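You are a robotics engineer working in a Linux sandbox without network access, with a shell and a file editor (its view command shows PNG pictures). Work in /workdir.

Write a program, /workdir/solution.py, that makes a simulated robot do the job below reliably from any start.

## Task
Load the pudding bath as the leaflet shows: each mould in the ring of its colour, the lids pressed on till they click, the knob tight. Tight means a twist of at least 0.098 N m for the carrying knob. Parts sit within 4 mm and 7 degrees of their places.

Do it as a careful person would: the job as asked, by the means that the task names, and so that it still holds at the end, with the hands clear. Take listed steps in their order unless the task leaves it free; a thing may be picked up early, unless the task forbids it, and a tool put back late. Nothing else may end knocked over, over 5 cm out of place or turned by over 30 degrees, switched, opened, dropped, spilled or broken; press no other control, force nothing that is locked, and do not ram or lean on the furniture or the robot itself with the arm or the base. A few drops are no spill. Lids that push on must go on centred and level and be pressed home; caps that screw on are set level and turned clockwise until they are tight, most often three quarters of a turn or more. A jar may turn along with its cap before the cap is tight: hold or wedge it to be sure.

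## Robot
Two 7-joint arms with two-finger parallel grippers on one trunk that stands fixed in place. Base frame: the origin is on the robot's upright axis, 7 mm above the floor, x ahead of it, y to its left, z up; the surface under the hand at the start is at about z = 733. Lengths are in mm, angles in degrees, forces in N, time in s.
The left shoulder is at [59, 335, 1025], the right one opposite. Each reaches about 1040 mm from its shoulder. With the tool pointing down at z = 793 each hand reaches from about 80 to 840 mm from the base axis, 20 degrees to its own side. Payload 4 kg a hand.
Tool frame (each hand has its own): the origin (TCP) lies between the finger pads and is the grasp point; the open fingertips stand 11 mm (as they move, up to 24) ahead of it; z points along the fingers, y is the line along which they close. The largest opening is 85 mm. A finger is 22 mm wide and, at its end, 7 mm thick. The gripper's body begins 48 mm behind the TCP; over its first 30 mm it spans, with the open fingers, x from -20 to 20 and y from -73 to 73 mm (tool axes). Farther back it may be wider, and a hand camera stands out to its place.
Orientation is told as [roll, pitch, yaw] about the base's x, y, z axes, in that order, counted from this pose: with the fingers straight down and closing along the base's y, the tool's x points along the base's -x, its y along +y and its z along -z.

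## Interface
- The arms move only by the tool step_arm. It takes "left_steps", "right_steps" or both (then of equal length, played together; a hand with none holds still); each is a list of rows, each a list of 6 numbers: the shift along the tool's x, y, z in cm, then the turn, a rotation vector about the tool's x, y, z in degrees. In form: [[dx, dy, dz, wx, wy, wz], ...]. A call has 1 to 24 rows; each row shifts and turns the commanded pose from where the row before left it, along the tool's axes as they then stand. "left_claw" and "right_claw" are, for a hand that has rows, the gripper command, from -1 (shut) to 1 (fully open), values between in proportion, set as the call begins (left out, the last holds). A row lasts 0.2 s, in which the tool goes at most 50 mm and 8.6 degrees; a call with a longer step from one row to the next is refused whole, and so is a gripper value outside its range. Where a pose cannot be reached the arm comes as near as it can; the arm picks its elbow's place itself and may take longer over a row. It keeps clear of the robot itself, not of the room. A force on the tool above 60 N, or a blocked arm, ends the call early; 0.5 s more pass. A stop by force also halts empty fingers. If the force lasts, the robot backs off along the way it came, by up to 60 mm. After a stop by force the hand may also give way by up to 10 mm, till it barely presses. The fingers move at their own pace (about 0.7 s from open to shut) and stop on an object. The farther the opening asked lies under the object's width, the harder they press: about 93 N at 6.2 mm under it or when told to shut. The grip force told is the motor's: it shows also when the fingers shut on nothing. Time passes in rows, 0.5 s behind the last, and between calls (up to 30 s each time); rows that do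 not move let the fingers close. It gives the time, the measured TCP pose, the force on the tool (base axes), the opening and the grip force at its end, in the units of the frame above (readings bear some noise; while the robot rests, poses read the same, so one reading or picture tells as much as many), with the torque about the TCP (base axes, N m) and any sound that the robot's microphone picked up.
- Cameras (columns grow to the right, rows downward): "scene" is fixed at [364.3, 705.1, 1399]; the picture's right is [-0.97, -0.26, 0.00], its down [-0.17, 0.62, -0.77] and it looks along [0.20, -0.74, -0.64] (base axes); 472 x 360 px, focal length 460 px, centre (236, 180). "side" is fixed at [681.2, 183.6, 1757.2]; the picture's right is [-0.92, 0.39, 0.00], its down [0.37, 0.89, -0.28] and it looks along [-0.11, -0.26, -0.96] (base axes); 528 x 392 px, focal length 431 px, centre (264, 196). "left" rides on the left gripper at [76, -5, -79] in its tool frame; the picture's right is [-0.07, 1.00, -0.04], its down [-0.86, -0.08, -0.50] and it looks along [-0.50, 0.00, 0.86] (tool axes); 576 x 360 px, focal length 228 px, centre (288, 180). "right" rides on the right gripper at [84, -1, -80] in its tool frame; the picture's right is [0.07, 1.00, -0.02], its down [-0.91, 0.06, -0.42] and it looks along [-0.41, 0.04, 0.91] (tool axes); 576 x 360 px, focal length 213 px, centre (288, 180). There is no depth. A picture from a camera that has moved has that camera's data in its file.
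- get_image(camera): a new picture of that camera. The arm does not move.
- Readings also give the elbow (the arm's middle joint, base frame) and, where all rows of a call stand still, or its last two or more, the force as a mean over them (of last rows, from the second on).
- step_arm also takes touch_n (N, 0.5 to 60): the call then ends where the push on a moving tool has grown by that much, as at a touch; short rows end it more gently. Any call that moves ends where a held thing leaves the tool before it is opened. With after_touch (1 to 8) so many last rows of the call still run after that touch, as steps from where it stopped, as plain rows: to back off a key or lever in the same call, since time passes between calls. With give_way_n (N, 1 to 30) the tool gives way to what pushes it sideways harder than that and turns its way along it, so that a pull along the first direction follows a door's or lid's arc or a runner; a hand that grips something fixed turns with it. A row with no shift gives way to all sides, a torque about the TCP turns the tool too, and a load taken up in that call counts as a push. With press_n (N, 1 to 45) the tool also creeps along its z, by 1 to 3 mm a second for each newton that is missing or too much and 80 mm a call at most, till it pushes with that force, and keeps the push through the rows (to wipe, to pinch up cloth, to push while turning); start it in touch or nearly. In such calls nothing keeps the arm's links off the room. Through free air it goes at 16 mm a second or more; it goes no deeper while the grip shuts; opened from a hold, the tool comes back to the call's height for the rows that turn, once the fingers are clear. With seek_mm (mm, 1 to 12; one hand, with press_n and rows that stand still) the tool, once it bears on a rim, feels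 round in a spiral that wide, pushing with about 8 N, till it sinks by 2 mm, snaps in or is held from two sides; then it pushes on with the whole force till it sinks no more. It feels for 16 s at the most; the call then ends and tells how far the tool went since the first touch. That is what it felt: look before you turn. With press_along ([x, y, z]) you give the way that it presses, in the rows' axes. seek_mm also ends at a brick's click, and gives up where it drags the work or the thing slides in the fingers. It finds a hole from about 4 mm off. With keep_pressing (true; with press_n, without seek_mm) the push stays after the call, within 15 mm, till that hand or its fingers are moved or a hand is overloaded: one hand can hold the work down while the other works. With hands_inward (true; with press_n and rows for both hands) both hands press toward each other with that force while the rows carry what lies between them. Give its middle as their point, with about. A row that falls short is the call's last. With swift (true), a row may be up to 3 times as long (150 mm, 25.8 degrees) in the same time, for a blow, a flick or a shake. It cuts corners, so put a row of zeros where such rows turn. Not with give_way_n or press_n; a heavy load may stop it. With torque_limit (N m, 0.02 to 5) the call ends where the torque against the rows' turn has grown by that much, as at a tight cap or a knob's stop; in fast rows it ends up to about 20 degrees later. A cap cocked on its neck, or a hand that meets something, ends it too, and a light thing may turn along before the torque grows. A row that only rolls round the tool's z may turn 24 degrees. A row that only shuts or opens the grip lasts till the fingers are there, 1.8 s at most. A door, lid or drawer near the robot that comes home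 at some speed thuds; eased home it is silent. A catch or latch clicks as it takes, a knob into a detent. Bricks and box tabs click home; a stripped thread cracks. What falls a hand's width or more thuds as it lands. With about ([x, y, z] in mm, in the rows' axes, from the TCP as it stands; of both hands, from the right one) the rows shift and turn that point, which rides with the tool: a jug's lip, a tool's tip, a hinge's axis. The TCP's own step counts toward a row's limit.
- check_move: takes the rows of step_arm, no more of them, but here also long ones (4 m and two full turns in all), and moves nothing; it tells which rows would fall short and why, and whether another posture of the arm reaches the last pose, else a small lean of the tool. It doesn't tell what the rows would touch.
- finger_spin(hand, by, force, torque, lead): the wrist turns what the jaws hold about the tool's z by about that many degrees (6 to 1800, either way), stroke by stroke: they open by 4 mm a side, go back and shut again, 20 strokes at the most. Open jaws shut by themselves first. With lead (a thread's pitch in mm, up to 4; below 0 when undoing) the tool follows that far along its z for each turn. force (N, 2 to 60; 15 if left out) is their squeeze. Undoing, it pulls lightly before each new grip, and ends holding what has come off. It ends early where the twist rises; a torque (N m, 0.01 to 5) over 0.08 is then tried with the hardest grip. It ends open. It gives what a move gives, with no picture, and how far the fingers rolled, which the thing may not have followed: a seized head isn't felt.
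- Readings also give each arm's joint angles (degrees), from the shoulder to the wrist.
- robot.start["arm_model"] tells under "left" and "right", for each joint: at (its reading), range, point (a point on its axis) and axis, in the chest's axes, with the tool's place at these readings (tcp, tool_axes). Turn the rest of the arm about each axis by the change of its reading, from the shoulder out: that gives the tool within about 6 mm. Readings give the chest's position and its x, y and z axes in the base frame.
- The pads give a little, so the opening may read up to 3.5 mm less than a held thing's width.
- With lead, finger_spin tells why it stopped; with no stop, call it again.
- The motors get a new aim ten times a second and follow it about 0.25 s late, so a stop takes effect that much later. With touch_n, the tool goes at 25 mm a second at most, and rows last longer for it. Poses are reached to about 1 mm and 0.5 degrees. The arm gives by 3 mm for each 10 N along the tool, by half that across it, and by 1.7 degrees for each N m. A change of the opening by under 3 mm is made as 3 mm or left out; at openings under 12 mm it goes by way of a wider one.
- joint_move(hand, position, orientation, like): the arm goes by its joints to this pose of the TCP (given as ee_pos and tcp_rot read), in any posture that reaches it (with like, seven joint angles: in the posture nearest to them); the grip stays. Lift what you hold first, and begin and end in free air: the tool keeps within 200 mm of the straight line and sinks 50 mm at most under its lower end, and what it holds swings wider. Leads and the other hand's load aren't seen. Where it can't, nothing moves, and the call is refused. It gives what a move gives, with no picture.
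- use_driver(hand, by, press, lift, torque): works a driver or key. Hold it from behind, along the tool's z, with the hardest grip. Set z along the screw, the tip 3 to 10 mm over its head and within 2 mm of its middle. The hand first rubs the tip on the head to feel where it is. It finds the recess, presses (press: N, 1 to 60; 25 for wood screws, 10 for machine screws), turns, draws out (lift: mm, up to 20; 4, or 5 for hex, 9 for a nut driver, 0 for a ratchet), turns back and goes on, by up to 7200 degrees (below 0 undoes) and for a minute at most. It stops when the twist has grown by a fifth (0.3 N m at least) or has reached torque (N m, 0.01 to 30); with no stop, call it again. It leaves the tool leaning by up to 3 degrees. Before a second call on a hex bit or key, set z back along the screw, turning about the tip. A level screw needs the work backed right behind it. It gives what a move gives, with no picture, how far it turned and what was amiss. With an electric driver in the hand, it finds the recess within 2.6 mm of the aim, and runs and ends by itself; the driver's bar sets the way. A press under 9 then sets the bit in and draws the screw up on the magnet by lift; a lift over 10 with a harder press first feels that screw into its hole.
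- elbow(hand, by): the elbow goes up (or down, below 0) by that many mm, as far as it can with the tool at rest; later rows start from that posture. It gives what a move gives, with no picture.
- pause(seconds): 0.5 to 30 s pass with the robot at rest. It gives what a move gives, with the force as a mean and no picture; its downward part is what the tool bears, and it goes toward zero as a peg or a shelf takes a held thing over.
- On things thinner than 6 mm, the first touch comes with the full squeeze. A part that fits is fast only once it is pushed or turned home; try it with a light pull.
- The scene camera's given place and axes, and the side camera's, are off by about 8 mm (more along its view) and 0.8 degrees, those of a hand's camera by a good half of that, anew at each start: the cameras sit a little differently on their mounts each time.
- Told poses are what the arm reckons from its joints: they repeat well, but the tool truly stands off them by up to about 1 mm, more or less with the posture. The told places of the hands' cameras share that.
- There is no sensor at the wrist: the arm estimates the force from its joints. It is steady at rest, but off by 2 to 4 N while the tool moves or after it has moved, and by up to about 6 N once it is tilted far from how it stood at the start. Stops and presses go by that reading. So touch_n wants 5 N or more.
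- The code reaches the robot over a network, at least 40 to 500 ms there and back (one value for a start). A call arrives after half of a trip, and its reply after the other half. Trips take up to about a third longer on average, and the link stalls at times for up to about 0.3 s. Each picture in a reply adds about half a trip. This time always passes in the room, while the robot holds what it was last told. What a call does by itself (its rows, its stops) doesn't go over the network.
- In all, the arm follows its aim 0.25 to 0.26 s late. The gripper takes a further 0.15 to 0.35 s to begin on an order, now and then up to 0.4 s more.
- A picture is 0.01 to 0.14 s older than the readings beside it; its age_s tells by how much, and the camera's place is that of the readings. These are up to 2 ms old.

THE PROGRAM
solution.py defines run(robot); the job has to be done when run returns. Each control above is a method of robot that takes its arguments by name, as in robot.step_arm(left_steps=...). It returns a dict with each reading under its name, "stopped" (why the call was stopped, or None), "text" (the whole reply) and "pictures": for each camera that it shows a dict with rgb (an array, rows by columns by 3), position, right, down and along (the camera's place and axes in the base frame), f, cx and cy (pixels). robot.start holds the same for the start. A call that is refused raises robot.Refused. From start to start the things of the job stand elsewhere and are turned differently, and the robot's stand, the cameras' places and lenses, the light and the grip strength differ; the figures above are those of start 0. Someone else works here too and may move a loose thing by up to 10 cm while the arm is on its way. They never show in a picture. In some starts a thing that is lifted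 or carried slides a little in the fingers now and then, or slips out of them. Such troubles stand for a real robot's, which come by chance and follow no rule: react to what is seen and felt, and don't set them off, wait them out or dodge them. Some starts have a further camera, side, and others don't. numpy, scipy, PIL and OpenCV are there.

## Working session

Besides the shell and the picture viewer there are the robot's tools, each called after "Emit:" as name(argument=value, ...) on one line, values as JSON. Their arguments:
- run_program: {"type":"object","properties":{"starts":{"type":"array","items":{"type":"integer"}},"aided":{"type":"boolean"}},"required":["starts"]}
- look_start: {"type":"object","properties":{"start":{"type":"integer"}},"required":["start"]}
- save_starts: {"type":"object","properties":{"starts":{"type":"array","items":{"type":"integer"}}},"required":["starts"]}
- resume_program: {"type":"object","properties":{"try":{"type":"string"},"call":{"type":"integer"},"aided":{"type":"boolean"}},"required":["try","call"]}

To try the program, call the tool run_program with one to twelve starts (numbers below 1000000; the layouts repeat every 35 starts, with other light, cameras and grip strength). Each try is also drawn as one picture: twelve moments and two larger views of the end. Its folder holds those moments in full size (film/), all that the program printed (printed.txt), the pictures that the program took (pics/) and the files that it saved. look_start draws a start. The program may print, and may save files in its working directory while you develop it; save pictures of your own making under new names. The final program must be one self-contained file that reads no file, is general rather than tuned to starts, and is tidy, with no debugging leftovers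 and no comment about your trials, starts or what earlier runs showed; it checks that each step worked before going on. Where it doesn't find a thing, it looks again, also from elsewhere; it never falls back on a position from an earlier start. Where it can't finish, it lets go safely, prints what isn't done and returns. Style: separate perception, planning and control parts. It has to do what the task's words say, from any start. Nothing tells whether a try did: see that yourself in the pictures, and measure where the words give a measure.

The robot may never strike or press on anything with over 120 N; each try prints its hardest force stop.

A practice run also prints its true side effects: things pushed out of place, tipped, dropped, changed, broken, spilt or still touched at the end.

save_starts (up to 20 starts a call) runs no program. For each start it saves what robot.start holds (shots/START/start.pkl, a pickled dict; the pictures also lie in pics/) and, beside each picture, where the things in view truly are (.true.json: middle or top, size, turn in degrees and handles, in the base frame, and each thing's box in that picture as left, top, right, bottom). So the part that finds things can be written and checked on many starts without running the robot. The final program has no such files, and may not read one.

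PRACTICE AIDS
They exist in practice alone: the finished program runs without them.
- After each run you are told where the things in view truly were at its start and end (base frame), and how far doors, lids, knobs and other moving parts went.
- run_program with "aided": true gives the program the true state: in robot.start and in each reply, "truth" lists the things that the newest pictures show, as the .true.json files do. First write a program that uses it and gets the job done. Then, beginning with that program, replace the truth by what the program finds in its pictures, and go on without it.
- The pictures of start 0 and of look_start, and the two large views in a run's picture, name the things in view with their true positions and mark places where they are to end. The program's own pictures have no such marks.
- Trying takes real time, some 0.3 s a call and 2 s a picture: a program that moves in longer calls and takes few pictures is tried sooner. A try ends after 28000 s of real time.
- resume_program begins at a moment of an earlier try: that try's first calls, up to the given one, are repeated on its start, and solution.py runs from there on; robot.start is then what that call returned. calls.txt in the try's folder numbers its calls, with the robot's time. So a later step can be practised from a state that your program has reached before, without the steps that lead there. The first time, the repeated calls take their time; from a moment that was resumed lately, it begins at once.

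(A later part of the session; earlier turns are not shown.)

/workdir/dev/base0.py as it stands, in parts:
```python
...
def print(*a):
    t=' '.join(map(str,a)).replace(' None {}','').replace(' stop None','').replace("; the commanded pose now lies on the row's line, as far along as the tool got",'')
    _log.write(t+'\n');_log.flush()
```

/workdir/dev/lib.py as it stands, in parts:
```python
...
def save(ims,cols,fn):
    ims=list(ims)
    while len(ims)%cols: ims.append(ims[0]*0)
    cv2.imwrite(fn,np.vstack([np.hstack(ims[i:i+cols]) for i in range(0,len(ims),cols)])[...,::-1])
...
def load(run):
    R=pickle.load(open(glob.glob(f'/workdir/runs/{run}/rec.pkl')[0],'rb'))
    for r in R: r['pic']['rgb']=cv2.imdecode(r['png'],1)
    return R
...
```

Emit:
run_program(starts=[154,142,280,281,282,283,284,285,286,287,288,289])

```text
start 154: the program ran to its end; ended at 907 s after 458 calls; force stops 0; side effects: none; picture: runs/044_start154/film.png
truly, at the start (base frame, mm): black iron pan middle [727.0, 64.0, 766.0], turned -85.0 degrees; mould rack middle [835.0, 43.0, 795.0], turned -87.0 degrees; red pudding mould middle [605.0, -51.0, 771.0], turned -79.0 degrees; yellow pudding mould middle [841.0, 251.0, 771.0], turned 138.0 degrees; green pudding mould middle [631.0, 17.0, 771.0], turned -97.0 degrees; blue pudding mould middle [588.0, 100.0, 771.0], turned 120.0 degrees; mould lid middle [559.0, 219.0, 759.0], turned 148.0 degrees; mould lid middle [736.0, 350.0, 759.0], turned -36.0 degrees; mould lid middle [514.0, -78.0, 759.0], turned -11.0 degrees; mould lid middle [612.0, -191.0, 759.0], turned -45.0 degrees; carrying knob middle [756.0, -202.0, 760.0], turned -147.0 degrees; lime pick middle [620.0, -285.0, 779.0], turned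 -96.0 degrees; tasting spoon middle [617.0, -335.0, 791.0], turned -96.0 degrees; lime pick middle [677.0, -291.0, 779.0], turned -96.0 degrees; tasting spoon middle [670.0, -341.0, 791.0], turned -96.0 degrees; lime pick middle [727.0, -293.0, 779.0], turned -96.0 degrees
truly, at the end (base frame, mm): black iron pan middle [727.0, 64.0, 766.0], turned -85.0 degrees; mould rack middle [727.0, 65.0, 801.0], turned -86.0 degrees; red pudding mould middle [717.0, 185.0, 784.0], turned -21.0 degrees; yellow pudding mould middle [725.0, 115.0, 784.0], turned 130.0 degrees; green pudding mould middle [732.0, 14.0, 784.0], turned -124.0 degrees; blue pudding mould middle [737.0, -54.0, 784.0], turned 133.0 degrees; mould lid middle [717.0, 185.0, 817.0], turned 145.0 degrees; mould lid middle [725.0, 115.0, 817.0], turned -74.0 degrees; mould lid middle [732.0, 14.0, 817.0], turned -16.0 degrees; mould lid middle [737.0, -54.0, 817.0], turned -5.0 degrees; carrying knob middle [727.0, 65.0, 852.0], turned -153.0 degrees; orange pudding pot middle [555.0, -465.0, 772.0], turned -107.0 degrees; pink pudding pot middle [538.0, -548.0, 772.0], turned -45.0 degrees; lime pick middle [620.0, -285.0, 779.0], turned -96.0 degrees; lime pick middle [677.0, -291.0, 779.0], turned -96.0 degrees; spoon caddy middle [673.0, -313.0, 755.0], turned -96.0 degrees
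The pudding bath is loaded.

start 142: the program ran to its end; ended at 1354 s after 611 calls; force stops 0; side effects: none; picture: runs/044_start142/film.png
truly, at the start (base frame, mm): black iron pan middle [594.0, 108.0, 766.0], turned -85.0 degrees; mould rack middle [752.0, 146.0, 792.0], turned -84.0 degrees; red pudding mould middle [503.0, 58.0, 770.0], turned 2.0 degrees; yellow pudding mould middle [507.0, -29.0, 770.0], turned 164.0 degrees; green pudding mould middle [371.0, 290.0, 770.0], turned -5.0 degrees; blue pudding mould middle [430.0, 195.0, 770.0], turned 115.0 degrees; mould lid middle [733.0, 375.0, 759.0], turned 93.0 degrees; mould lid middle [550.0, 362.0, 759.0], turned -67.0 degrees; mould lid middle [526.0, -186.0, 759.0], turned 106.0 degrees; mould lid middle [703.0, -110.0, 759.0], turned 53.0 degrees; carrying knob middle [859.0, -116.0, 760.0], turned -39.0 degrees; lime pick middle [648.0, -235.0, 782.0], turned -82.0 degrees; tasting spoon middle [656.0, -287.0, 795.0], turned -82.0 degrees; lime pick middle [704.0, -227.0, 782.0], turned -82.0 degrees; orange pudding pot middle [569.0, -379.0, 772.0], turned -27.0 degrees; tasting spoon middle [713.0, -280.0, 795.0], turned -82.0 degrees
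truly, at the end (base frame, mm): black iron pan middle [594.0, 108.0, 766.0], turned -85.0 degrees; mould rack middle [594.0, 108.0, 798.0], turned -86.0 degrees; red pudding mould middle [586.0, 218.0, 782.0], turned 16.0 degrees; yellow pudding mould middle [590.0, 155.0, 782.0], turned 164.0 degrees; green pudding mould middle [596.0, 62.0, 782.0], turned -33.0 degrees; blue pudding mould middle [603.0, -1.0, 782.0], turned 91.0 degrees; mould lid middle [590.0, 155.0, 812.0], turned 123.0 degrees; mould lid middle [586.0, 218.0, 812.0], turned -83.0 degrees; mould lid middle [603.0, -1.0, 812.0], turned 115.0 degrees; mould lid middle [596.0, 62.0, 812.0], turned 78.0 degrees; carrying knob middle [594.0, 108.0, 844.0], turned 91.0 degrees; orange pudding pot middle [569.0, -379.0, 772.0], turned -27.0 degrees; tasting spoon middle [656.0, -287.0, 795.0], turned -82.0 degrees; lime pick middle [648.0, -235.0, 782.0], turned -82.0 degrees; tasting spoon middle [713.0, -280.0, 795.0], turned -82.0 degrees; lime pick middle [704.0, -227.0, 782.0], turned -82.0 degrees
The pudding bath is loaded.

start 280: the program ran to its end; ended at 1480 s after 616 calls; force stops 0; side effects: none; picture: runs/044_start280/film.png
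truly, at the start (base frame, mm): black iron pan middle [628.0, 10.0, 752.0], turned -79.0 degrees; mould rack middle [752.0, -40.0, 778.0], turned 95.0 degrees; red pudding mould middle [581.0, -268.0, 756.0], turned -68.0 degrees; yellow pudding mould middle [433.0, -20.0, 756.0], turned -83.0 degrees; green pudding mould middle [399.0, 92.0, 756.0], turned 169.0 degrees; blue pudding mould middle [509.0, 135.0, 756.0], turned -50.0 degrees; mould lid middle [527.0, 289.0, 745.0], turned -3.0 degrees; mould lid middle [657.0, 248.0, 745.0], turned 160.0 degrees; mould lid middle [540.0, -86.0, 745.0], turned 82.0 degrees; mould lid middle [511.0, -168.0, 745.0], turned 150.0 degrees; carrying knob middle [806.0, -259.0, 746.0], turned -172.0 degrees; lime pick middle [587.0, -363.0, 768.0], turned -57.0 degrees; lime pick middle [635.0, -331.0, 768.0], turned -57.0 degrees; tasting spoon middle [616.0, -407.0, 781.0], turned -57.0 degrees; lime pick middle [682.0, -300.0, 768.0], turned -57.0 degrees; tasting spoon middle [664.0, -376.0, 781.0], turned -57.0 degrees
truly, at the end (base frame, mm): black iron pan middle [628.0, 10.0, 752.0], turned -79.0 degrees; mould rack middle [627.0, 9.0, 784.0], turned -79.0 degrees; red pudding mould middle [605.0, 119.0, 768.0], turned -40.0 degrees; yellow pudding mould middle [618.0, 55.0, 768.0], turned -80.0 degrees; green pudding mould middle [635.0, -37.0, 768.0], turned 170.0 degrees; blue pudding mould middle [649.0, -99.0, 768.0], turned -41.0 degrees; mould lid middle [649.0, -99.0, 798.0], turned -29.0 degrees; mould lid middle [605.0, 119.0, 798.0], turned 147.0 degrees; mould lid middle [618.0, 55.0, 798.0], turned 86.0 degrees; mould lid middle [635.0, -37.0, 798.0], turned -172.0 degrees; carrying knob middle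 [627.0, 9.0, 831.0], turned 41.0 degrees; orange pudding pot middle [514.0, -510.0, 757.0], turned -81.0 degrees; pink pudding pot middle [496.0, -644.0, 757.0], turned -38.0 degrees; spoon caddy middle [648.0, -351.0, 743.0], turned -57.0 degrees; lime pick middle [682.0, -300.0, 768.0], turned -57.0 degrees; tasting spoon middle [712.0, -344.0, 781.0], turned -57.0 degrees
Mishap: the blue mould slipped out of the fingers.
The pudding bath is loaded.

start 281: the program ran to its end; ended at 991 s after 480 calls; force stops 0; side effects: none; picture: runs/044_start281/film.png
truly, at the start (base frame, mm): black iron pan middle [650.0, -138.0, 753.0], turned -88.0 degrees; mould rack middle [769.0, -222.0, 780.0], turned -97.0 degrees; red pudding mould middle [547.0, -156.0, 758.0], turned -1.0 degrees; yellow pudding mould middle [753.0, 67.0, 758.0], turned 178.0 degrees; green pudding mould middle [478.0, -224.0, 758.0], turned -93.0 degrees; blue pudding mould middle [480.0, -402.0, 758.0], turned 151.0 degrees; mould lid middle [455.0, 85.0, 747.0], turned -6.0 degrees; mould lid middle [535.0, -288.0, 747.0], turned 176.0 degrees; mould lid middle [645.0, -368.0, 747.0], turned -97.0 degrees; mould lid middle [841.0, -399.0, 747.0], turned 18.0 degrees; carrying knob middle [581.0, 99.0, 747.0], turned 101.0 degrees; lime pick middle [535.0, -468.0, 767.0], turned -98.0 degrees; lime pick middle [589.0, -476.0, 767.0], turned -98.0 degrees; tasting spoon middle [529.0, -518.0, 780.0], turned -99.0 degrees; tasting spoon middle [582.0, -526.0, 780.0], turned -99.0 degrees; lime pick middle [642.0, -484.0, 767.0], turned -98.0 degrees
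truly, at the end (base frame, mm): black iron pan middle [650.0, -138.0, 753.0], turned -88.0 degrees; mould rack middle [650.0, -139.0, 786.0], turned -89.0 degrees; red pudding mould middle [646.0, -29.0, 770.0], turned 7.0 degrees; yellow pudding mould middle [648.0, -92.0, 770.0], turned 131.0 degrees; green pudding mould middle [651.0, -187.0, 770.0], turned -70.0 degrees; blue pudding mould middle [653.0, -248.0, 770.0], turned -162.0 degrees; mould lid middle [646.0, -29.0, 800.0], turned -8.0 degrees; mould lid middle [648.0, -92.0, 800.0], turned -153.0 degrees; mould lid middle [651.0, -187.0, 800.0], turned -53.0 degrees; mould lid middle [653.0, -248.0, 800.0], turned 38.0 degrees; carrying knob middle [650.0, -139.0, 833.0], turned -55.0 degrees; lime pick middle [535.0, -468.0, 767.0], turned -98.0 degrees; tasting spoon middle [529.0, -518.0, 780.0], turned -99.0 degrees; lime pick middle [589.0, -476.0, 767.0], turned -98.0 degrees; tasting spoon middle [582.0, -526.0, 780.0], turned -99.0 degrees; spoon caddy middle [586.0, -498.0, 744.0], turned -99.0 degrees
Mishap: the fingers did not get hold of the lid.
The pudding bath is loaded.

start 282: the program ran to its end; ended at 1130 s after 548 calls; force stops 0; side effects: none; picture: runs/044_start282/film.png
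truly, at the start (base frame, mm): black iron pan middle [594.0, 108.0, 766.0], turned -85.0 degrees; mould rack middle [752.0, 146.0, 792.0], turned -84.0 degrees; red pudding mould middle [503.0, 57.0, 770.0], turned 2.0 degrees; yellow pudding mould middle [507.0, -29.0, 770.0], turned 164.0 degrees; green pudding mould middle [371.0, 290.0, 770.0], turned -5.0 degrees; blue pudding mould middle [430.0, 195.0, 770.0], turned 115.0 degrees; mould lid middle [733.0, 375.0, 759.0], turned 93.0 degrees; mould lid middle [550.0, 361.0, 759.0], turned -67.0 degrees; mould lid middle [526.0, -186.0, 759.0], turned 106.0 degrees; mould lid middle [703.0, -110.0, 759.0], turned 53.0 degrees; carrying knob middle [859.0, -116.0, 760.0], turned -39.0 degrees; lime pick middle [648.0, -235.0, 782.0], turned -82.0 degrees; tasting spoon middle [656.0, -288.0, 795.0], turned -82.0 degrees; lime pick middle [704.0, -227.0, 782.0], turned -82.0 degrees; tasting spoon middle [712.0, -280.0, 795.0], turned -82.0 degrees; orange pudding pot middle [568.0, -380.0, 772.0], turned -27.0 degrees
truly, at the end (base frame, mm): black iron pan middle [594.0, 108.0, 766.0], turned -85.0 degrees; mould rack middle [593.0, 108.0, 798.0], turned -86.0 degrees; red pudding mould middle [584.0, 217.0, 782.0], turned 17.0 degrees; yellow pudding mould middle [589.0, 153.0, 782.0], turned 164.0 degrees; green pudding mould middle [597.0, 61.0, 782.0], turned -31.0 degrees; blue pudding mould middle [602.0, 0.0, 782.0], turned 92.0 degrees; mould lid middle [589.0, 153.0, 812.0], turned 23.0 degrees; mould lid middle [584.0, 217.0, 812.0], turned -81.0 degrees; mould lid middle [602.0, 0.0, 812.0], turned 107.0 degrees; mould lid middle [597.0, 61.0, 812.0], turned 78.0 degrees; carrying knob middle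 [593.0, 108.0, 844.0], turned 90.0 degrees; orange pudding pot middle [568.0, -380.0, 772.0], turned -27.0 degrees; pink pudding pot middle [568.0, -545.0, 772.0], turned -29.0 degrees; tasting spoon middle [656.0, -288.0, 795.0], turned -82.0 degrees; lime pick middle [648.0, -235.0, 782.0], turned -82.0 degrees; tasting spoon middle [712.0, -280.0, 795.0], turned -82.0 degrees
Mishap: the views of the rack do not agree.
The pudding bath is loaded.

start 283: the program ran to its end; ended at 1119 s after 617 calls; force stops 0; side effects: none; picture: runs/044_start283/film.png
truly, at the start (base frame, mm): black iron pan middle [698.0, 3.0, 771.0], turned -90.0 degrees; mould rack middle [838.0, -49.0, 801.0], turned -79.0 degrees; red pudding mould middle [533.0, -187.0, 776.0], turned -176.0 degrees; yellow pudding mould middle [545.0, 78.0, 776.0], turned -77.0 degrees; green pudding mould middle [496.0, -105.0, 776.0], turned -21.0 degrees; blue pudding mould middle [553.0, 160.0, 776.0], turned 118.0 degrees; mould lid middle [782.0, 275.0, 763.0], turned -169.0 degrees; mould lid middle [641.0, 231.0, 763.0], turned 90.0 degrees; mould lid middle [601.0, -86.0, 763.0], turned -50.0 degrees; mould lid middle [748.0, -258.0, 763.0], turned -31.0 degrees; carrying knob middle [662.0, -289.0, 764.0], turned -116.0 degrees; lime pick middle [647.0, -376.0, 783.0], turned -80.0 degrees; lime pick middle [699.0, -368.0, 783.0], turned -80.0 degrees; tasting spoon middle [655.0, -428.0, 796.0], turned -80.0 degrees; tasting spoon middle [709.0, -419.0, 796.0], turned -80.0 degrees; lime pick middle [754.0, -358.0, 783.0], turned -80.0 degrees
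truly, at the end (base frame, mm): black iron pan middle [698.0, 3.0, 771.0], turned -90.0 degrees; mould rack middle [697.0, 3.0, 807.0], turned -90.0 degrees; red pudding mould middle [697.0, 128.0, 790.0], turned -126.0 degrees; yellow pudding mould middle [697.0, 55.0, 790.0], turned -81.0 degrees; green pudding mould middle [697.0, -50.0, 790.0], turned -6.0 degrees; blue pudding mould middle [698.0, -121.0, 790.0], turned 117.0 degrees; mould lid middle [698.0, -121.0, 823.0], turned 115.0 degrees; mould lid middle [697.0, 128.0, 823.0], turned 91.0 degrees; mould lid middle [697.0, 55.0, 823.0], turned -45.0 degrees; mould lid middle [697.0, -50.0, 823.0], turned 43.0 degrees; carrying knob middle [697.0, 3.0, 860.0], turned 48.0 degrees; lime pick middle [647.0, -376.0, 783.0], turned -80.0 degrees; tasting spoon middle [655.0, -428.0, 796.0], turned -80.0 degrees; lime pick middle [699.0, -368.0, 783.0], turned -80.0 degrees; tasting spoon middle [709.0, -419.0, 796.0], turned -80.0 degrees; spoon caddy middle [704.0, -391.0, 759.0], turned -80.0 degrees
Mishap: the red mould is not where it was.
The pudding bath is loaded.

start 284: the program ran to its end; ended at 982 s after 520 calls; force stops 0; side effects: none; picture: runs/044_start284/film.png
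truly, at the start (base frame, mm): black iron pan middle [670.0, -91.0, 768.0], turned -91.0 degrees; mould rack middle [774.0, -56.0, 797.0], turned -90.0 degrees; red pudding mould middle [525.0, -119.0, 773.0], turned 145.0 degrees; yellow pudding mould middle [517.0, -251.0, 773.0], turned 85.0 degrees; green pudding mould middle [526.0, -30.0, 773.0], turned -1.0 degrees; blue pudding mould middle [405.0, -63.0, 773.0], turned 159.0 degrees; mould lid middle [437.0, 107.0, 761.0], turned -33.0 degrees; mould lid middle [784.0, 164.0, 761.0], turned -180.0 degrees; mould lid middle [784.0, -282.0, 761.0], turned -17.0 degrees; mould lid middle [821.0, -378.0, 761.0], turned 46.0 degrees; carrying knob middle [693.0, -350.0, 761.0], turned -6.0 degrees; lime pick middle [609.0, -438.0, 780.0], turned -86.0 degrees; lime pick middle [663.0, -435.0, 780.0], turned -86.0 degrees; tasting spoon middle [613.0, -488.0, 793.0], turned -86.0 degrees; tasting spoon middle [667.0, -485.0, 793.0], turned -86.0 degrees; lime pick middle [717.0, -432.0, 780.0], turned -86.0 degrees
truly, at the end (base frame, mm): black iron pan middle [670.0, -91.0, 768.0], turned -91.0 degrees; mould rack middle [669.0, -91.0, 803.0], turned -92.0 degrees; red pudding mould middle [672.0, 29.0, 786.0], turned 157.0 degrees; yellow pudding mould middle [670.0, -41.0, 786.0], turned 119.0 degrees; green pudding mould middle [668.0, -143.0, 786.0], turned 5.0 degrees; blue pudding mould middle [667.0, -211.0, 786.0], turned 159.0 degrees; mould lid middle [667.0, -211.0, 818.0], turned -74.0 degrees; mould lid middle [672.0, 29.0, 818.0], turned 142.0 degrees; mould lid middle [670.0, -41.0, 818.0], turned 48.0 degrees; mould lid middle [668.0, -143.0, 818.0], turned 102.0 degrees; carrying knob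 middle [669.0, -91.0, 854.0], turned 43.0 degrees; lime pick middle [609.0, -438.0, 780.0], turned -86.0 degrees; tasting spoon middle [613.0, -488.0, 793.0], turned -86.0 degrees; lime pick middle [663.0, -435.0, 780.0], turned -86.0 degrees; orange pudding pot middle [567.0, -601.0, 774.0], turned -53.0 degrees; tasting spoon middle [667.0, -485.0, 793.0], turned -86.0 degrees
Mishap: the views of the rack do not agree.
The pudding bath is loaded.

start 285: the program ran to its end; ended at 1318 s after 630 calls; force stops 0; side effects: none; picture: runs/044_start285/film.png
truly, at the start (base frame, mm): black iron pan middle [683.0, 43.0, 757.0], turned -97.0 degrees; mould rack middle [789.0, 8.0, 784.0], turned -99.0 degrees; red pudding mould middle [448.0, 19.0, 762.0], turned -11.0 degrees; yellow pudding mould middle [584.0, 50.0, 762.0], turned 91.0 degrees; green pudding mould middle [672.0, -184.0, 762.0], turned 72.0 degrees; blue pudding mould middle [564.0, -159.0, 762.0], turned 28.0 degrees; mould lid middle [431.0, 199.0, 750.0], turned 1.0 degrees; mould lid middle [562.0, 207.0, 750.0], turned 75.0 degrees; mould lid middle [471.0, -73.0, 750.0], turned 139.0 degrees; mould lid middle [588.0, -234.0, 750.0], turned -109.0 degrees; carrying knob middle [590.0, -39.0, 751.0], turned -8.0 degrees; lime pick middle [587.0, -339.0, 772.0], turned -96.0 degrees; lime pick middle [642.0, -344.0, 772.0], turned -96.0 degrees; tasting spoon middle [583.0, -390.0, 785.0], turned -96.0 degrees; tasting spoon middle [638.0, -396.0, 785.0], turned -96.0 degrees; lime pick middle [697.0, -350.0, 772.0], turned -96.0 degrees
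truly, at the end (base frame, mm): black iron pan middle [683.0, 43.0, 757.0], turned -97.0 degrees; mould rack middle [682.0, 43.0, 790.0], turned -97.0 degrees; red pudding mould middle [695.0, 153.0, 774.0], turned 11.0 degrees; yellow pudding mould middle [688.0, 89.0, 774.0], turned 68.0 degrees; green pudding mould middle [675.0, -4.0, 774.0], turned 89.0 degrees; blue pudding mould middle [670.0, -67.0, 774.0], turned 50.0 degrees; mould lid middle [670.0, -67.0, 804.0], turned -27.0 degrees; mould lid middle [695.0, 153.0, 804.0], turned 68.0 degrees; mould lid middle [688.0, 89.0, 804.0], turned 137.0 degrees; mould lid middle [675.0, -4.0, 804.0], turned -71.0 degrees; carrying knob middle [682.0, 43.0, 837.0], turned 4.0 degrees; orange pudding pot middle [478.0, -504.0, 765.0], turned -115.0 degrees; tasting spoon middle [638.0, -396.0, 785.0], turned -96.0 degrees; spoon caddy middle [641.0, -367.0, 748.0], turned -96.0 degrees; pink pudding pot middle [488.0, -666.0, 765.0], turned -111.0 degrees; tasting board middle [637.0, -638.0, 748.0], turned -94.0 degrees
The pudding bath is loaded.

start 286: the program ran to its end; ended at 1272 s after 665 calls; force stops 0; side effects: none; picture: runs/044_start286/film.png
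truly, at the start (base frame, mm): black iron pan middle [641.0, 24.0, 760.0], turned -80.0 degrees; mould rack middle [757.0, 21.0, 786.0], turned -85.0 degrees; red pudding mould middle [445.0, 55.0, 764.0], turned 95.0 degrees; yellow pudding mould middle [629.0, 284.0, 764.0], turned 29.0 degrees; green pudding mould middle [493.0, -160.0, 764.0], turned -171.0 degrees; blue pudding mould middle [378.0, -68.0, 764.0], turned 70.0 degrees; mould lid middle [496.0, 169.0, 753.0], turned 94.0 degrees; mould lid middle [739.0, 217.0, 753.0], turned -153.0 degrees; mould lid middle [689.0, -205.0, 753.0], turned 146.0 degrees; mould lid middle [508.0, -90.0, 753.0], turned 34.0 degrees; carrying knob middle [529.0, 25.0, 754.0], turned 78.0 degrees; tasting spoon middle [548.0, -338.0, 787.0], turned -118.0 degrees; lime pick middle [573.0, -290.0, 774.0], turned -118.0 degrees; tasting spoon middle [596.0, -363.0, 787.0], turned -118.0 degrees; lime pick middle [621.0, -316.0, 774.0], turned -118.0 degrees; spoon caddy middle [609.0, -338.0, 750.0], turned -118.0 degrees
truly, at the end (base frame, mm): black iron pan middle [641.0, 24.0, 760.0], turned -80.0 degrees; mould rack middle [640.0, 24.0, 792.0], turned -81.0 degrees; red pudding mould middle [622.0, 133.0, 776.0], turned 104.0 degrees; yellow pudding mould middle [632.0, 71.0, 776.0], turned 4.0 degrees; green pudding mould middle [648.0, -21.0, 776.0], turned -142.0 degrees; blue pudding mould middle [659.0, -84.0, 776.0], turned 80.0 degrees; mould lid middle [622.0, 133.0, 806.0], turned 94.0 degrees; mould lid middle [632.0, 71.0, 806.0], turned -128.0 degrees; mould lid middle [659.0, -84.0, 806.0], turned 147.0 degrees; mould lid middle [648.0, -21.0, 806.0], turned 65.0 degrees; carrying knob middle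 [640.0, 24.0, 839.0], turned 65.0 degrees; orange pudding pot middle [453.0, -502.0, 769.0], turned -74.0 degrees; tasting spoon middle [548.0, -338.0, 787.0], turned -118.0 degrees; tasting spoon middle [596.0, -363.0, 787.0], turned -118.0 degrees; lime pick middle [573.0, -290.0, 774.0], turned -118.0 degrees; lime pick middle [621.0, -316.0, 774.0], turned -118.0 degrees
The pudding bath is loaded.

start 287: the program ran to its end; ended at 886 s after 455 calls; force stops 0; side effects: none; picture: runs/044_start287/film.png
truly, at the start (base frame, mm): black iron pan middle [677.0, 49.0, 767.0], turned -99.0 degrees; mould rack middle [813.0, 30.0, 796.0], turned -90.0 degrees; red pudding mould middle [831.0, -242.0, 772.0], turned -89.0 degrees; yellow pudding mould middle [464.0, -35.0, 772.0], turned 122.0 degrees; green pudding mould middle [509.0, 167.0, 772.0], turned -149.0 degrees; blue pudding mould middle [527.0, 65.0, 772.0], turned -90.0 degrees; mould lid middle [763.0, -190.0, 759.0], turned 116.0 degrees; mould lid middle [777.0, 270.0, 759.0], turned -150.0 degrees; mould lid middle [532.0, -241.0, 759.0], turned -5.0 degrees; mould lid middle [510.0, -115.0, 759.0], turned -128.0 degrees; carrying knob middle [545.0, 272.0, 760.0], turned 148.0 degrees; tasting spoon middle [619.0, -317.0, 794.0], turned -120.0 degrees; lime pick middle [647.0, -268.0, 781.0], turned -120.0 degrees; tasting spoon middle [668.0, -345.0, 794.0], turned -120.0 degrees; lime pick middle [694.0, -299.0, 781.0], turned -120.0 degrees; spoon caddy middle [683.0, -320.0, 756.0], turned -120.0 degrees
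truly, at the end (base frame, mm): black iron pan middle [677.0, 49.0, 767.0], turned -99.0 degrees; mould rack middle [677.0, 49.0, 802.0], turned -100.0 degrees; red pudding mould middle [696.0, 169.0, 785.0], turned -32.0 degrees; yellow pudding mould middle [685.0, 100.0, 785.0], turned 120.0 degrees; green pudding mould middle [668.0, -2.0, 785.0], turned -179.0 degrees; blue pudding mould middle [658.0, -69.0, 785.0], turned -101.0 degrees; mould lid middle [668.0, -2.0, 818.0], turned 105.0 degrees; mould lid middle [696.0, 169.0, 818.0], turned -172.0 degrees; mould lid middle [658.0, -69.0, 818.0], turned -12.0 degrees; mould lid middle [685.0, 100.0, 818.0], turned -129.0 degrees; carrying knob middle [677.0, 49.0, 853.0], turned 114.0 degrees; orange pudding pot middle [549.0, -496.0, 773.0], turned -51.0 degrees; tasting spoon middle [619.0, -317.0, 794.0], turned -120.0 degrees; tasting spoon middle [668.0, -345.0, 794.0], turned -120.0 degrees; lime pick middle [647.0, -268.0, 781.0], turned -120.0 degrees; pink pudding pot middle [562.0, -643.0, 773.0], turned -42.0 degrees
The pudding bath is loaded.

start 288: the program ran to its end; ended at 1489 s after 780 calls; force stops 0; side effects: none; picture: runs/044_start288/film.png
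truly, at the start (base frame, mm): black iron pan middle [661.0, -6.0, 761.0], turned -84.0 degrees; mould rack middle [755.0, 4.0, 788.0], turned -83.0 degrees; red pudding mould middle [535.0, -6.0, 766.0], turned -100.0 degrees; yellow pudding mould middle [417.0, 62.0, 766.0], turned 147.0 degrees; green pudding mould middle [442.0, -151.0, 766.0], turned 42.0 degrees; blue pudding mould middle [631.0, 263.0, 766.0], turned 170.0 degrees; mould lid middle [517.0, 128.0, 755.0], turned -132.0 degrees; mould lid middle [553.0, -99.0, 755.0], turned 10.0 degrees; mould lid middle [656.0, -237.0, 755.0], turned -66.0 degrees; mould lid middle [445.0, -18.0, 755.0], turned 74.0 degrees; carrying knob middle [767.0, 277.0, 755.0], turned 29.0 degrees; lime pick middle [640.0, -382.0, 775.0], turned -78.0 degrees; lime pick middle [693.0, -371.0, 775.0], turned -78.0 degrees
truly, at the end (base frame, mm): black iron pan middle [661.0, -6.0, 761.0], turned -84.0 degrees; mould rack middle [660.0, -6.0, 793.0], turned -85.0 degrees; red pudding mould middle [649.0, 103.0, 778.0], turned -162.0 degrees; yellow pudding mould middle [656.0, 40.0, 778.0], turned 150.0 degrees; green pudding mould middle [664.0, -53.0, 778.0], turned 67.0 degrees; blue pudding mould middle [672.0, -116.0, 778.0], turned 151.0 degrees; mould lid middle [649.0, 103.0, 808.0], turned -105.0 degrees; mould lid middle [656.0, 40.0, 808.0], turned 13.0 degrees; mould lid middle [664.0, -53.0, 808.0], turned -32.0 degrees; mould lid middle [672.0, -116.0, 808.0], turned 52.0 degrees; carrying knob middle [660.0, -6.0, 840.0], turned 84.0 degrees; orange pudding pot middle [490.0, -572.0, 766.0], turned -73.0 degrees; pink pudding pot middle [539.0, -624.0, 766.0], turned -94.0 degrees; spoon caddy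 middle [698.0, -396.0, 752.0], turned -78.0 degrees; lime pick middle [745.0, -360.0, 775.0], turned -78.0 degrees; tasting spoon middle [756.0, -412.0, 788.0], turned -78.0 degrees
Mishap: the red mould slipped out of the fingers.
Mishap: the red mould slipped out of the fingers.
Mishap: the blue mould slipped out of the fingers.
The pudding bath is loaded.

start 289: the program ran to its end; ended at 1048 s after 529 calls; force stops 0; side effects: none; picture: runs/044_start289/film.png
truly, at the start (base frame, mm): black iron pan middle [622.0, -50.0, 751.0], turned -83.0 degrees; mould rack middle [732.0, 10.0, 781.0], turned 92.0 degrees; red pudding mould middle [445.0, -17.0, 756.0], turned 155.0 degrees; yellow pudding mould middle [347.0, -297.0, 756.0], turned 169.0 degrees; green pudding mould middle [447.0, 204.0, 756.0], turned -5.0 degrees; blue pudding mould middle [346.0, -6.0, 756.0], turned 84.0 degrees; mould lid middle [446.0, 98.0, 744.0], turned -144.0 degrees; mould lid middle [587.0, 226.0, 744.0], turned -56.0 degrees; mould lid middle [499.0, -195.0, 744.0], turned 178.0 degrees; mould lid middle [561.0, -315.0, 744.0], turned 176.0 degrees; carrying knob middle [855.0, -357.0, 744.0], turned 85.0 degrees; lime pick middle [558.0, -401.0, 763.0], turned -87.0 degrees; lime pick middle [613.0, -399.0, 763.0], turned -87.0 degrees; tasting spoon middle [561.0, -456.0, 776.0], turned -87.0 degrees; lime pick middle [665.0, -398.0, 763.0], turned -87.0 degrees; tasting spoon middle [615.0, -453.0, 776.0], turned -87.0 degrees
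truly, at the end (base frame, mm): black iron pan middle [622.0, -51.0, 751.0], turned -83.0 degrees; mould rack middle [622.0, -52.0, 787.0], turned -84.0 degrees; red pudding mould middle [609.0, 72.0, 770.0], turned 168.0 degrees; yellow pudding mould middle [616.0, 0.0, 770.0], turned -151.0 degrees; green pudding mould middle [628.0, -105.0, 770.0], turned -4.0 degrees; blue pudding mould middle [636.0, -174.0, 770.0], turned 78.0 degrees; mould lid middle [616.0, 0.0, 803.0], turned -146.0 degrees; mould lid middle [609.0, 72.0, 803.0], turned -63.0 degrees; mould lid middle [628.0, -105.0, 803.0], turned -150.0 degrees; mould lid middle [636.0, -174.0, 803.0], turned -170.0 degrees; carrying knob middle [622.0, -52.0, 840.0], turned -77.0 degrees; lime pick middle [558.0, -401.0, 763.0], turned -87.0 degrees; tasting spoon middle [561.0, -456.0, 776.0], turned -87.0 degrees; lime pick middle [613.0, -399.0, 763.0], turned -87.0 degrees; tasting spoon middle [615.0, -453.0, 776.0], turned -87.0 degrees; spoon caddy middle [614.0, -425.0, 739.0], turned -87.0 degrees
Mishap: the views of the rack do not agree.
The pudding bath is loaded.
```

View /workdir/runs/044_start288/film.png

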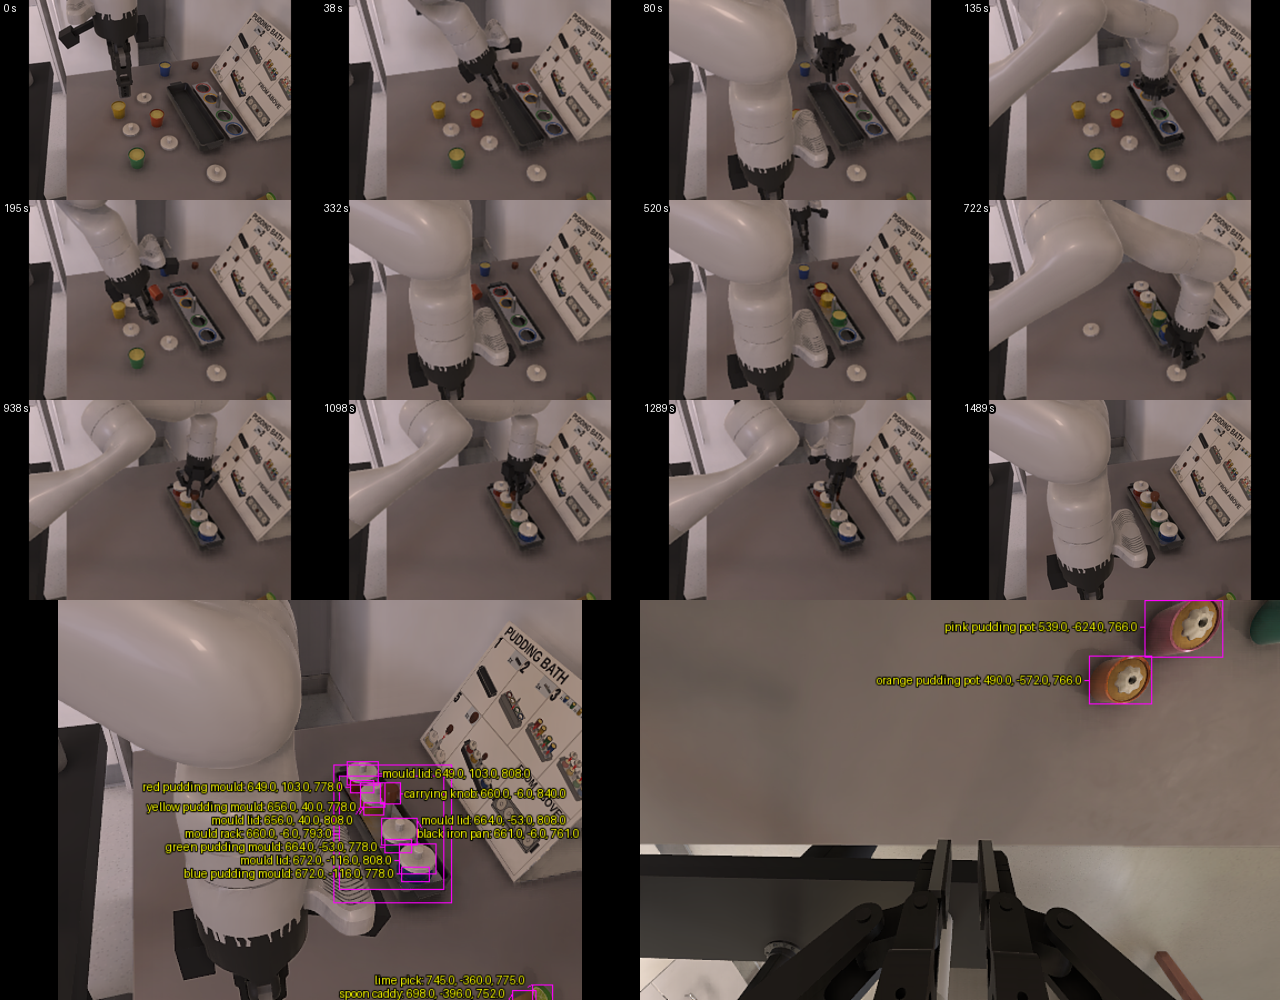

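```bash
cd /workdir && ls; ls dev; ls runs/044_start288 runs/044_start288/pics | head -40; ls shots | wc -l
```

```text
dev
pics
runs
shots
solution.py
start0
a.png
b.png
base0.py
build.sh
cal.pkl
cal0.npy
cal2.pkl
dbg.py
e.py
e1.py
ed.py
ev.py
g1.py
g2.py
g3.py
g4.py
geo.py
lib.py
mkres.py
mont.py
p1_common.py
p2_perception.py
p3_planning.py
p4_control.py
p5_job.py
show.py
sm.sh
st1.py
summ.py
summ.txt
t1.py
t10.py
t11.py
t12.py
t13.py
t14.py
t15.py
t16.py
t17.py
t18.py
t19.py
t2.py
t20.py
t21.py
t22.py
t23.py
t24.py
t25.py
t26.py
t27.py
t28.py
t29.py
t3.py
t30.py
t31.py
t32.py
t33.py
t34.py
t4.py
t5.py
t6.py
t7.py
t8.py
t9.py
tail.py
track.py
v1.py
v2.py
v3.py
v4.py
v5.py
v6.py
x_drop.py
x_drop2.py
x_drop2_tail.py
x_e.py
x_far.py
x_j.py
x_job.py
x_pan.py
x_rack.py
x_rack_tail.py
x_res.py
x_survey.py
x_tq.py
runs/044_start288:
calls.txt
film
film.png
pics
printed.txt
solution.py

runs/044_start288/pics:
000_left.json
000_left.png
000_right.json
000_right.png
000_scene.json
000_scene.png
000_side.json
000_side.png
008_left.json
008_left.png
010_left.json
010_left.png
013_left.json
013_left.png
015_left.json
015_left.png
017_left.json
017_left.png
019_left.json
019_left.png
022_left.json
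022_left.png
024_left.json
024_left.png
028_right.json
028_right.png
030_right.json
030_right.png
032_right.json
032_right.png
035_right.json
91
```

```bash
cd /workdir/dev && cat > leaf.py <<'EOF'
import glob, json, numpy as np, cv2, sys
from PIL import Image
tiles=[]
for d in sorted(glob.glob('../runs/%s'%sys.argv[1])):
    best=None
    for j in glob.glob(d+'/pics/*.json'):
        if 'true' in j: continue
        c=json.load(open(j))
        if 'left' not in j and 'right' not in j: continue
        try:
            p=np.array(c['position']); a=np.array(c['along'])
        except KeyError:
            print(c.keys()); raise
        t=np.array([1000,0,870.])-p
        s=t@a/np.linalg.norm(t)-0.0005*np.linalg.norm(t)
        if best is None or s>best[0]: best=(s,j)
    tiles.append(np.array(Image.open(best[1][:-5]+'.png').convert('RGB').resize((576,360))))
tiles=tiles[:12]
while len(tiles)%3: tiles.append(tiles[0]*0)
Image.fromarray(np.vstack([np.hstack(tiles[i:i+3]) for i in range(0,len(tiles),3)])).save('a.png')
EOF
python leaf.py '044*'
```

```text
(no output)
```

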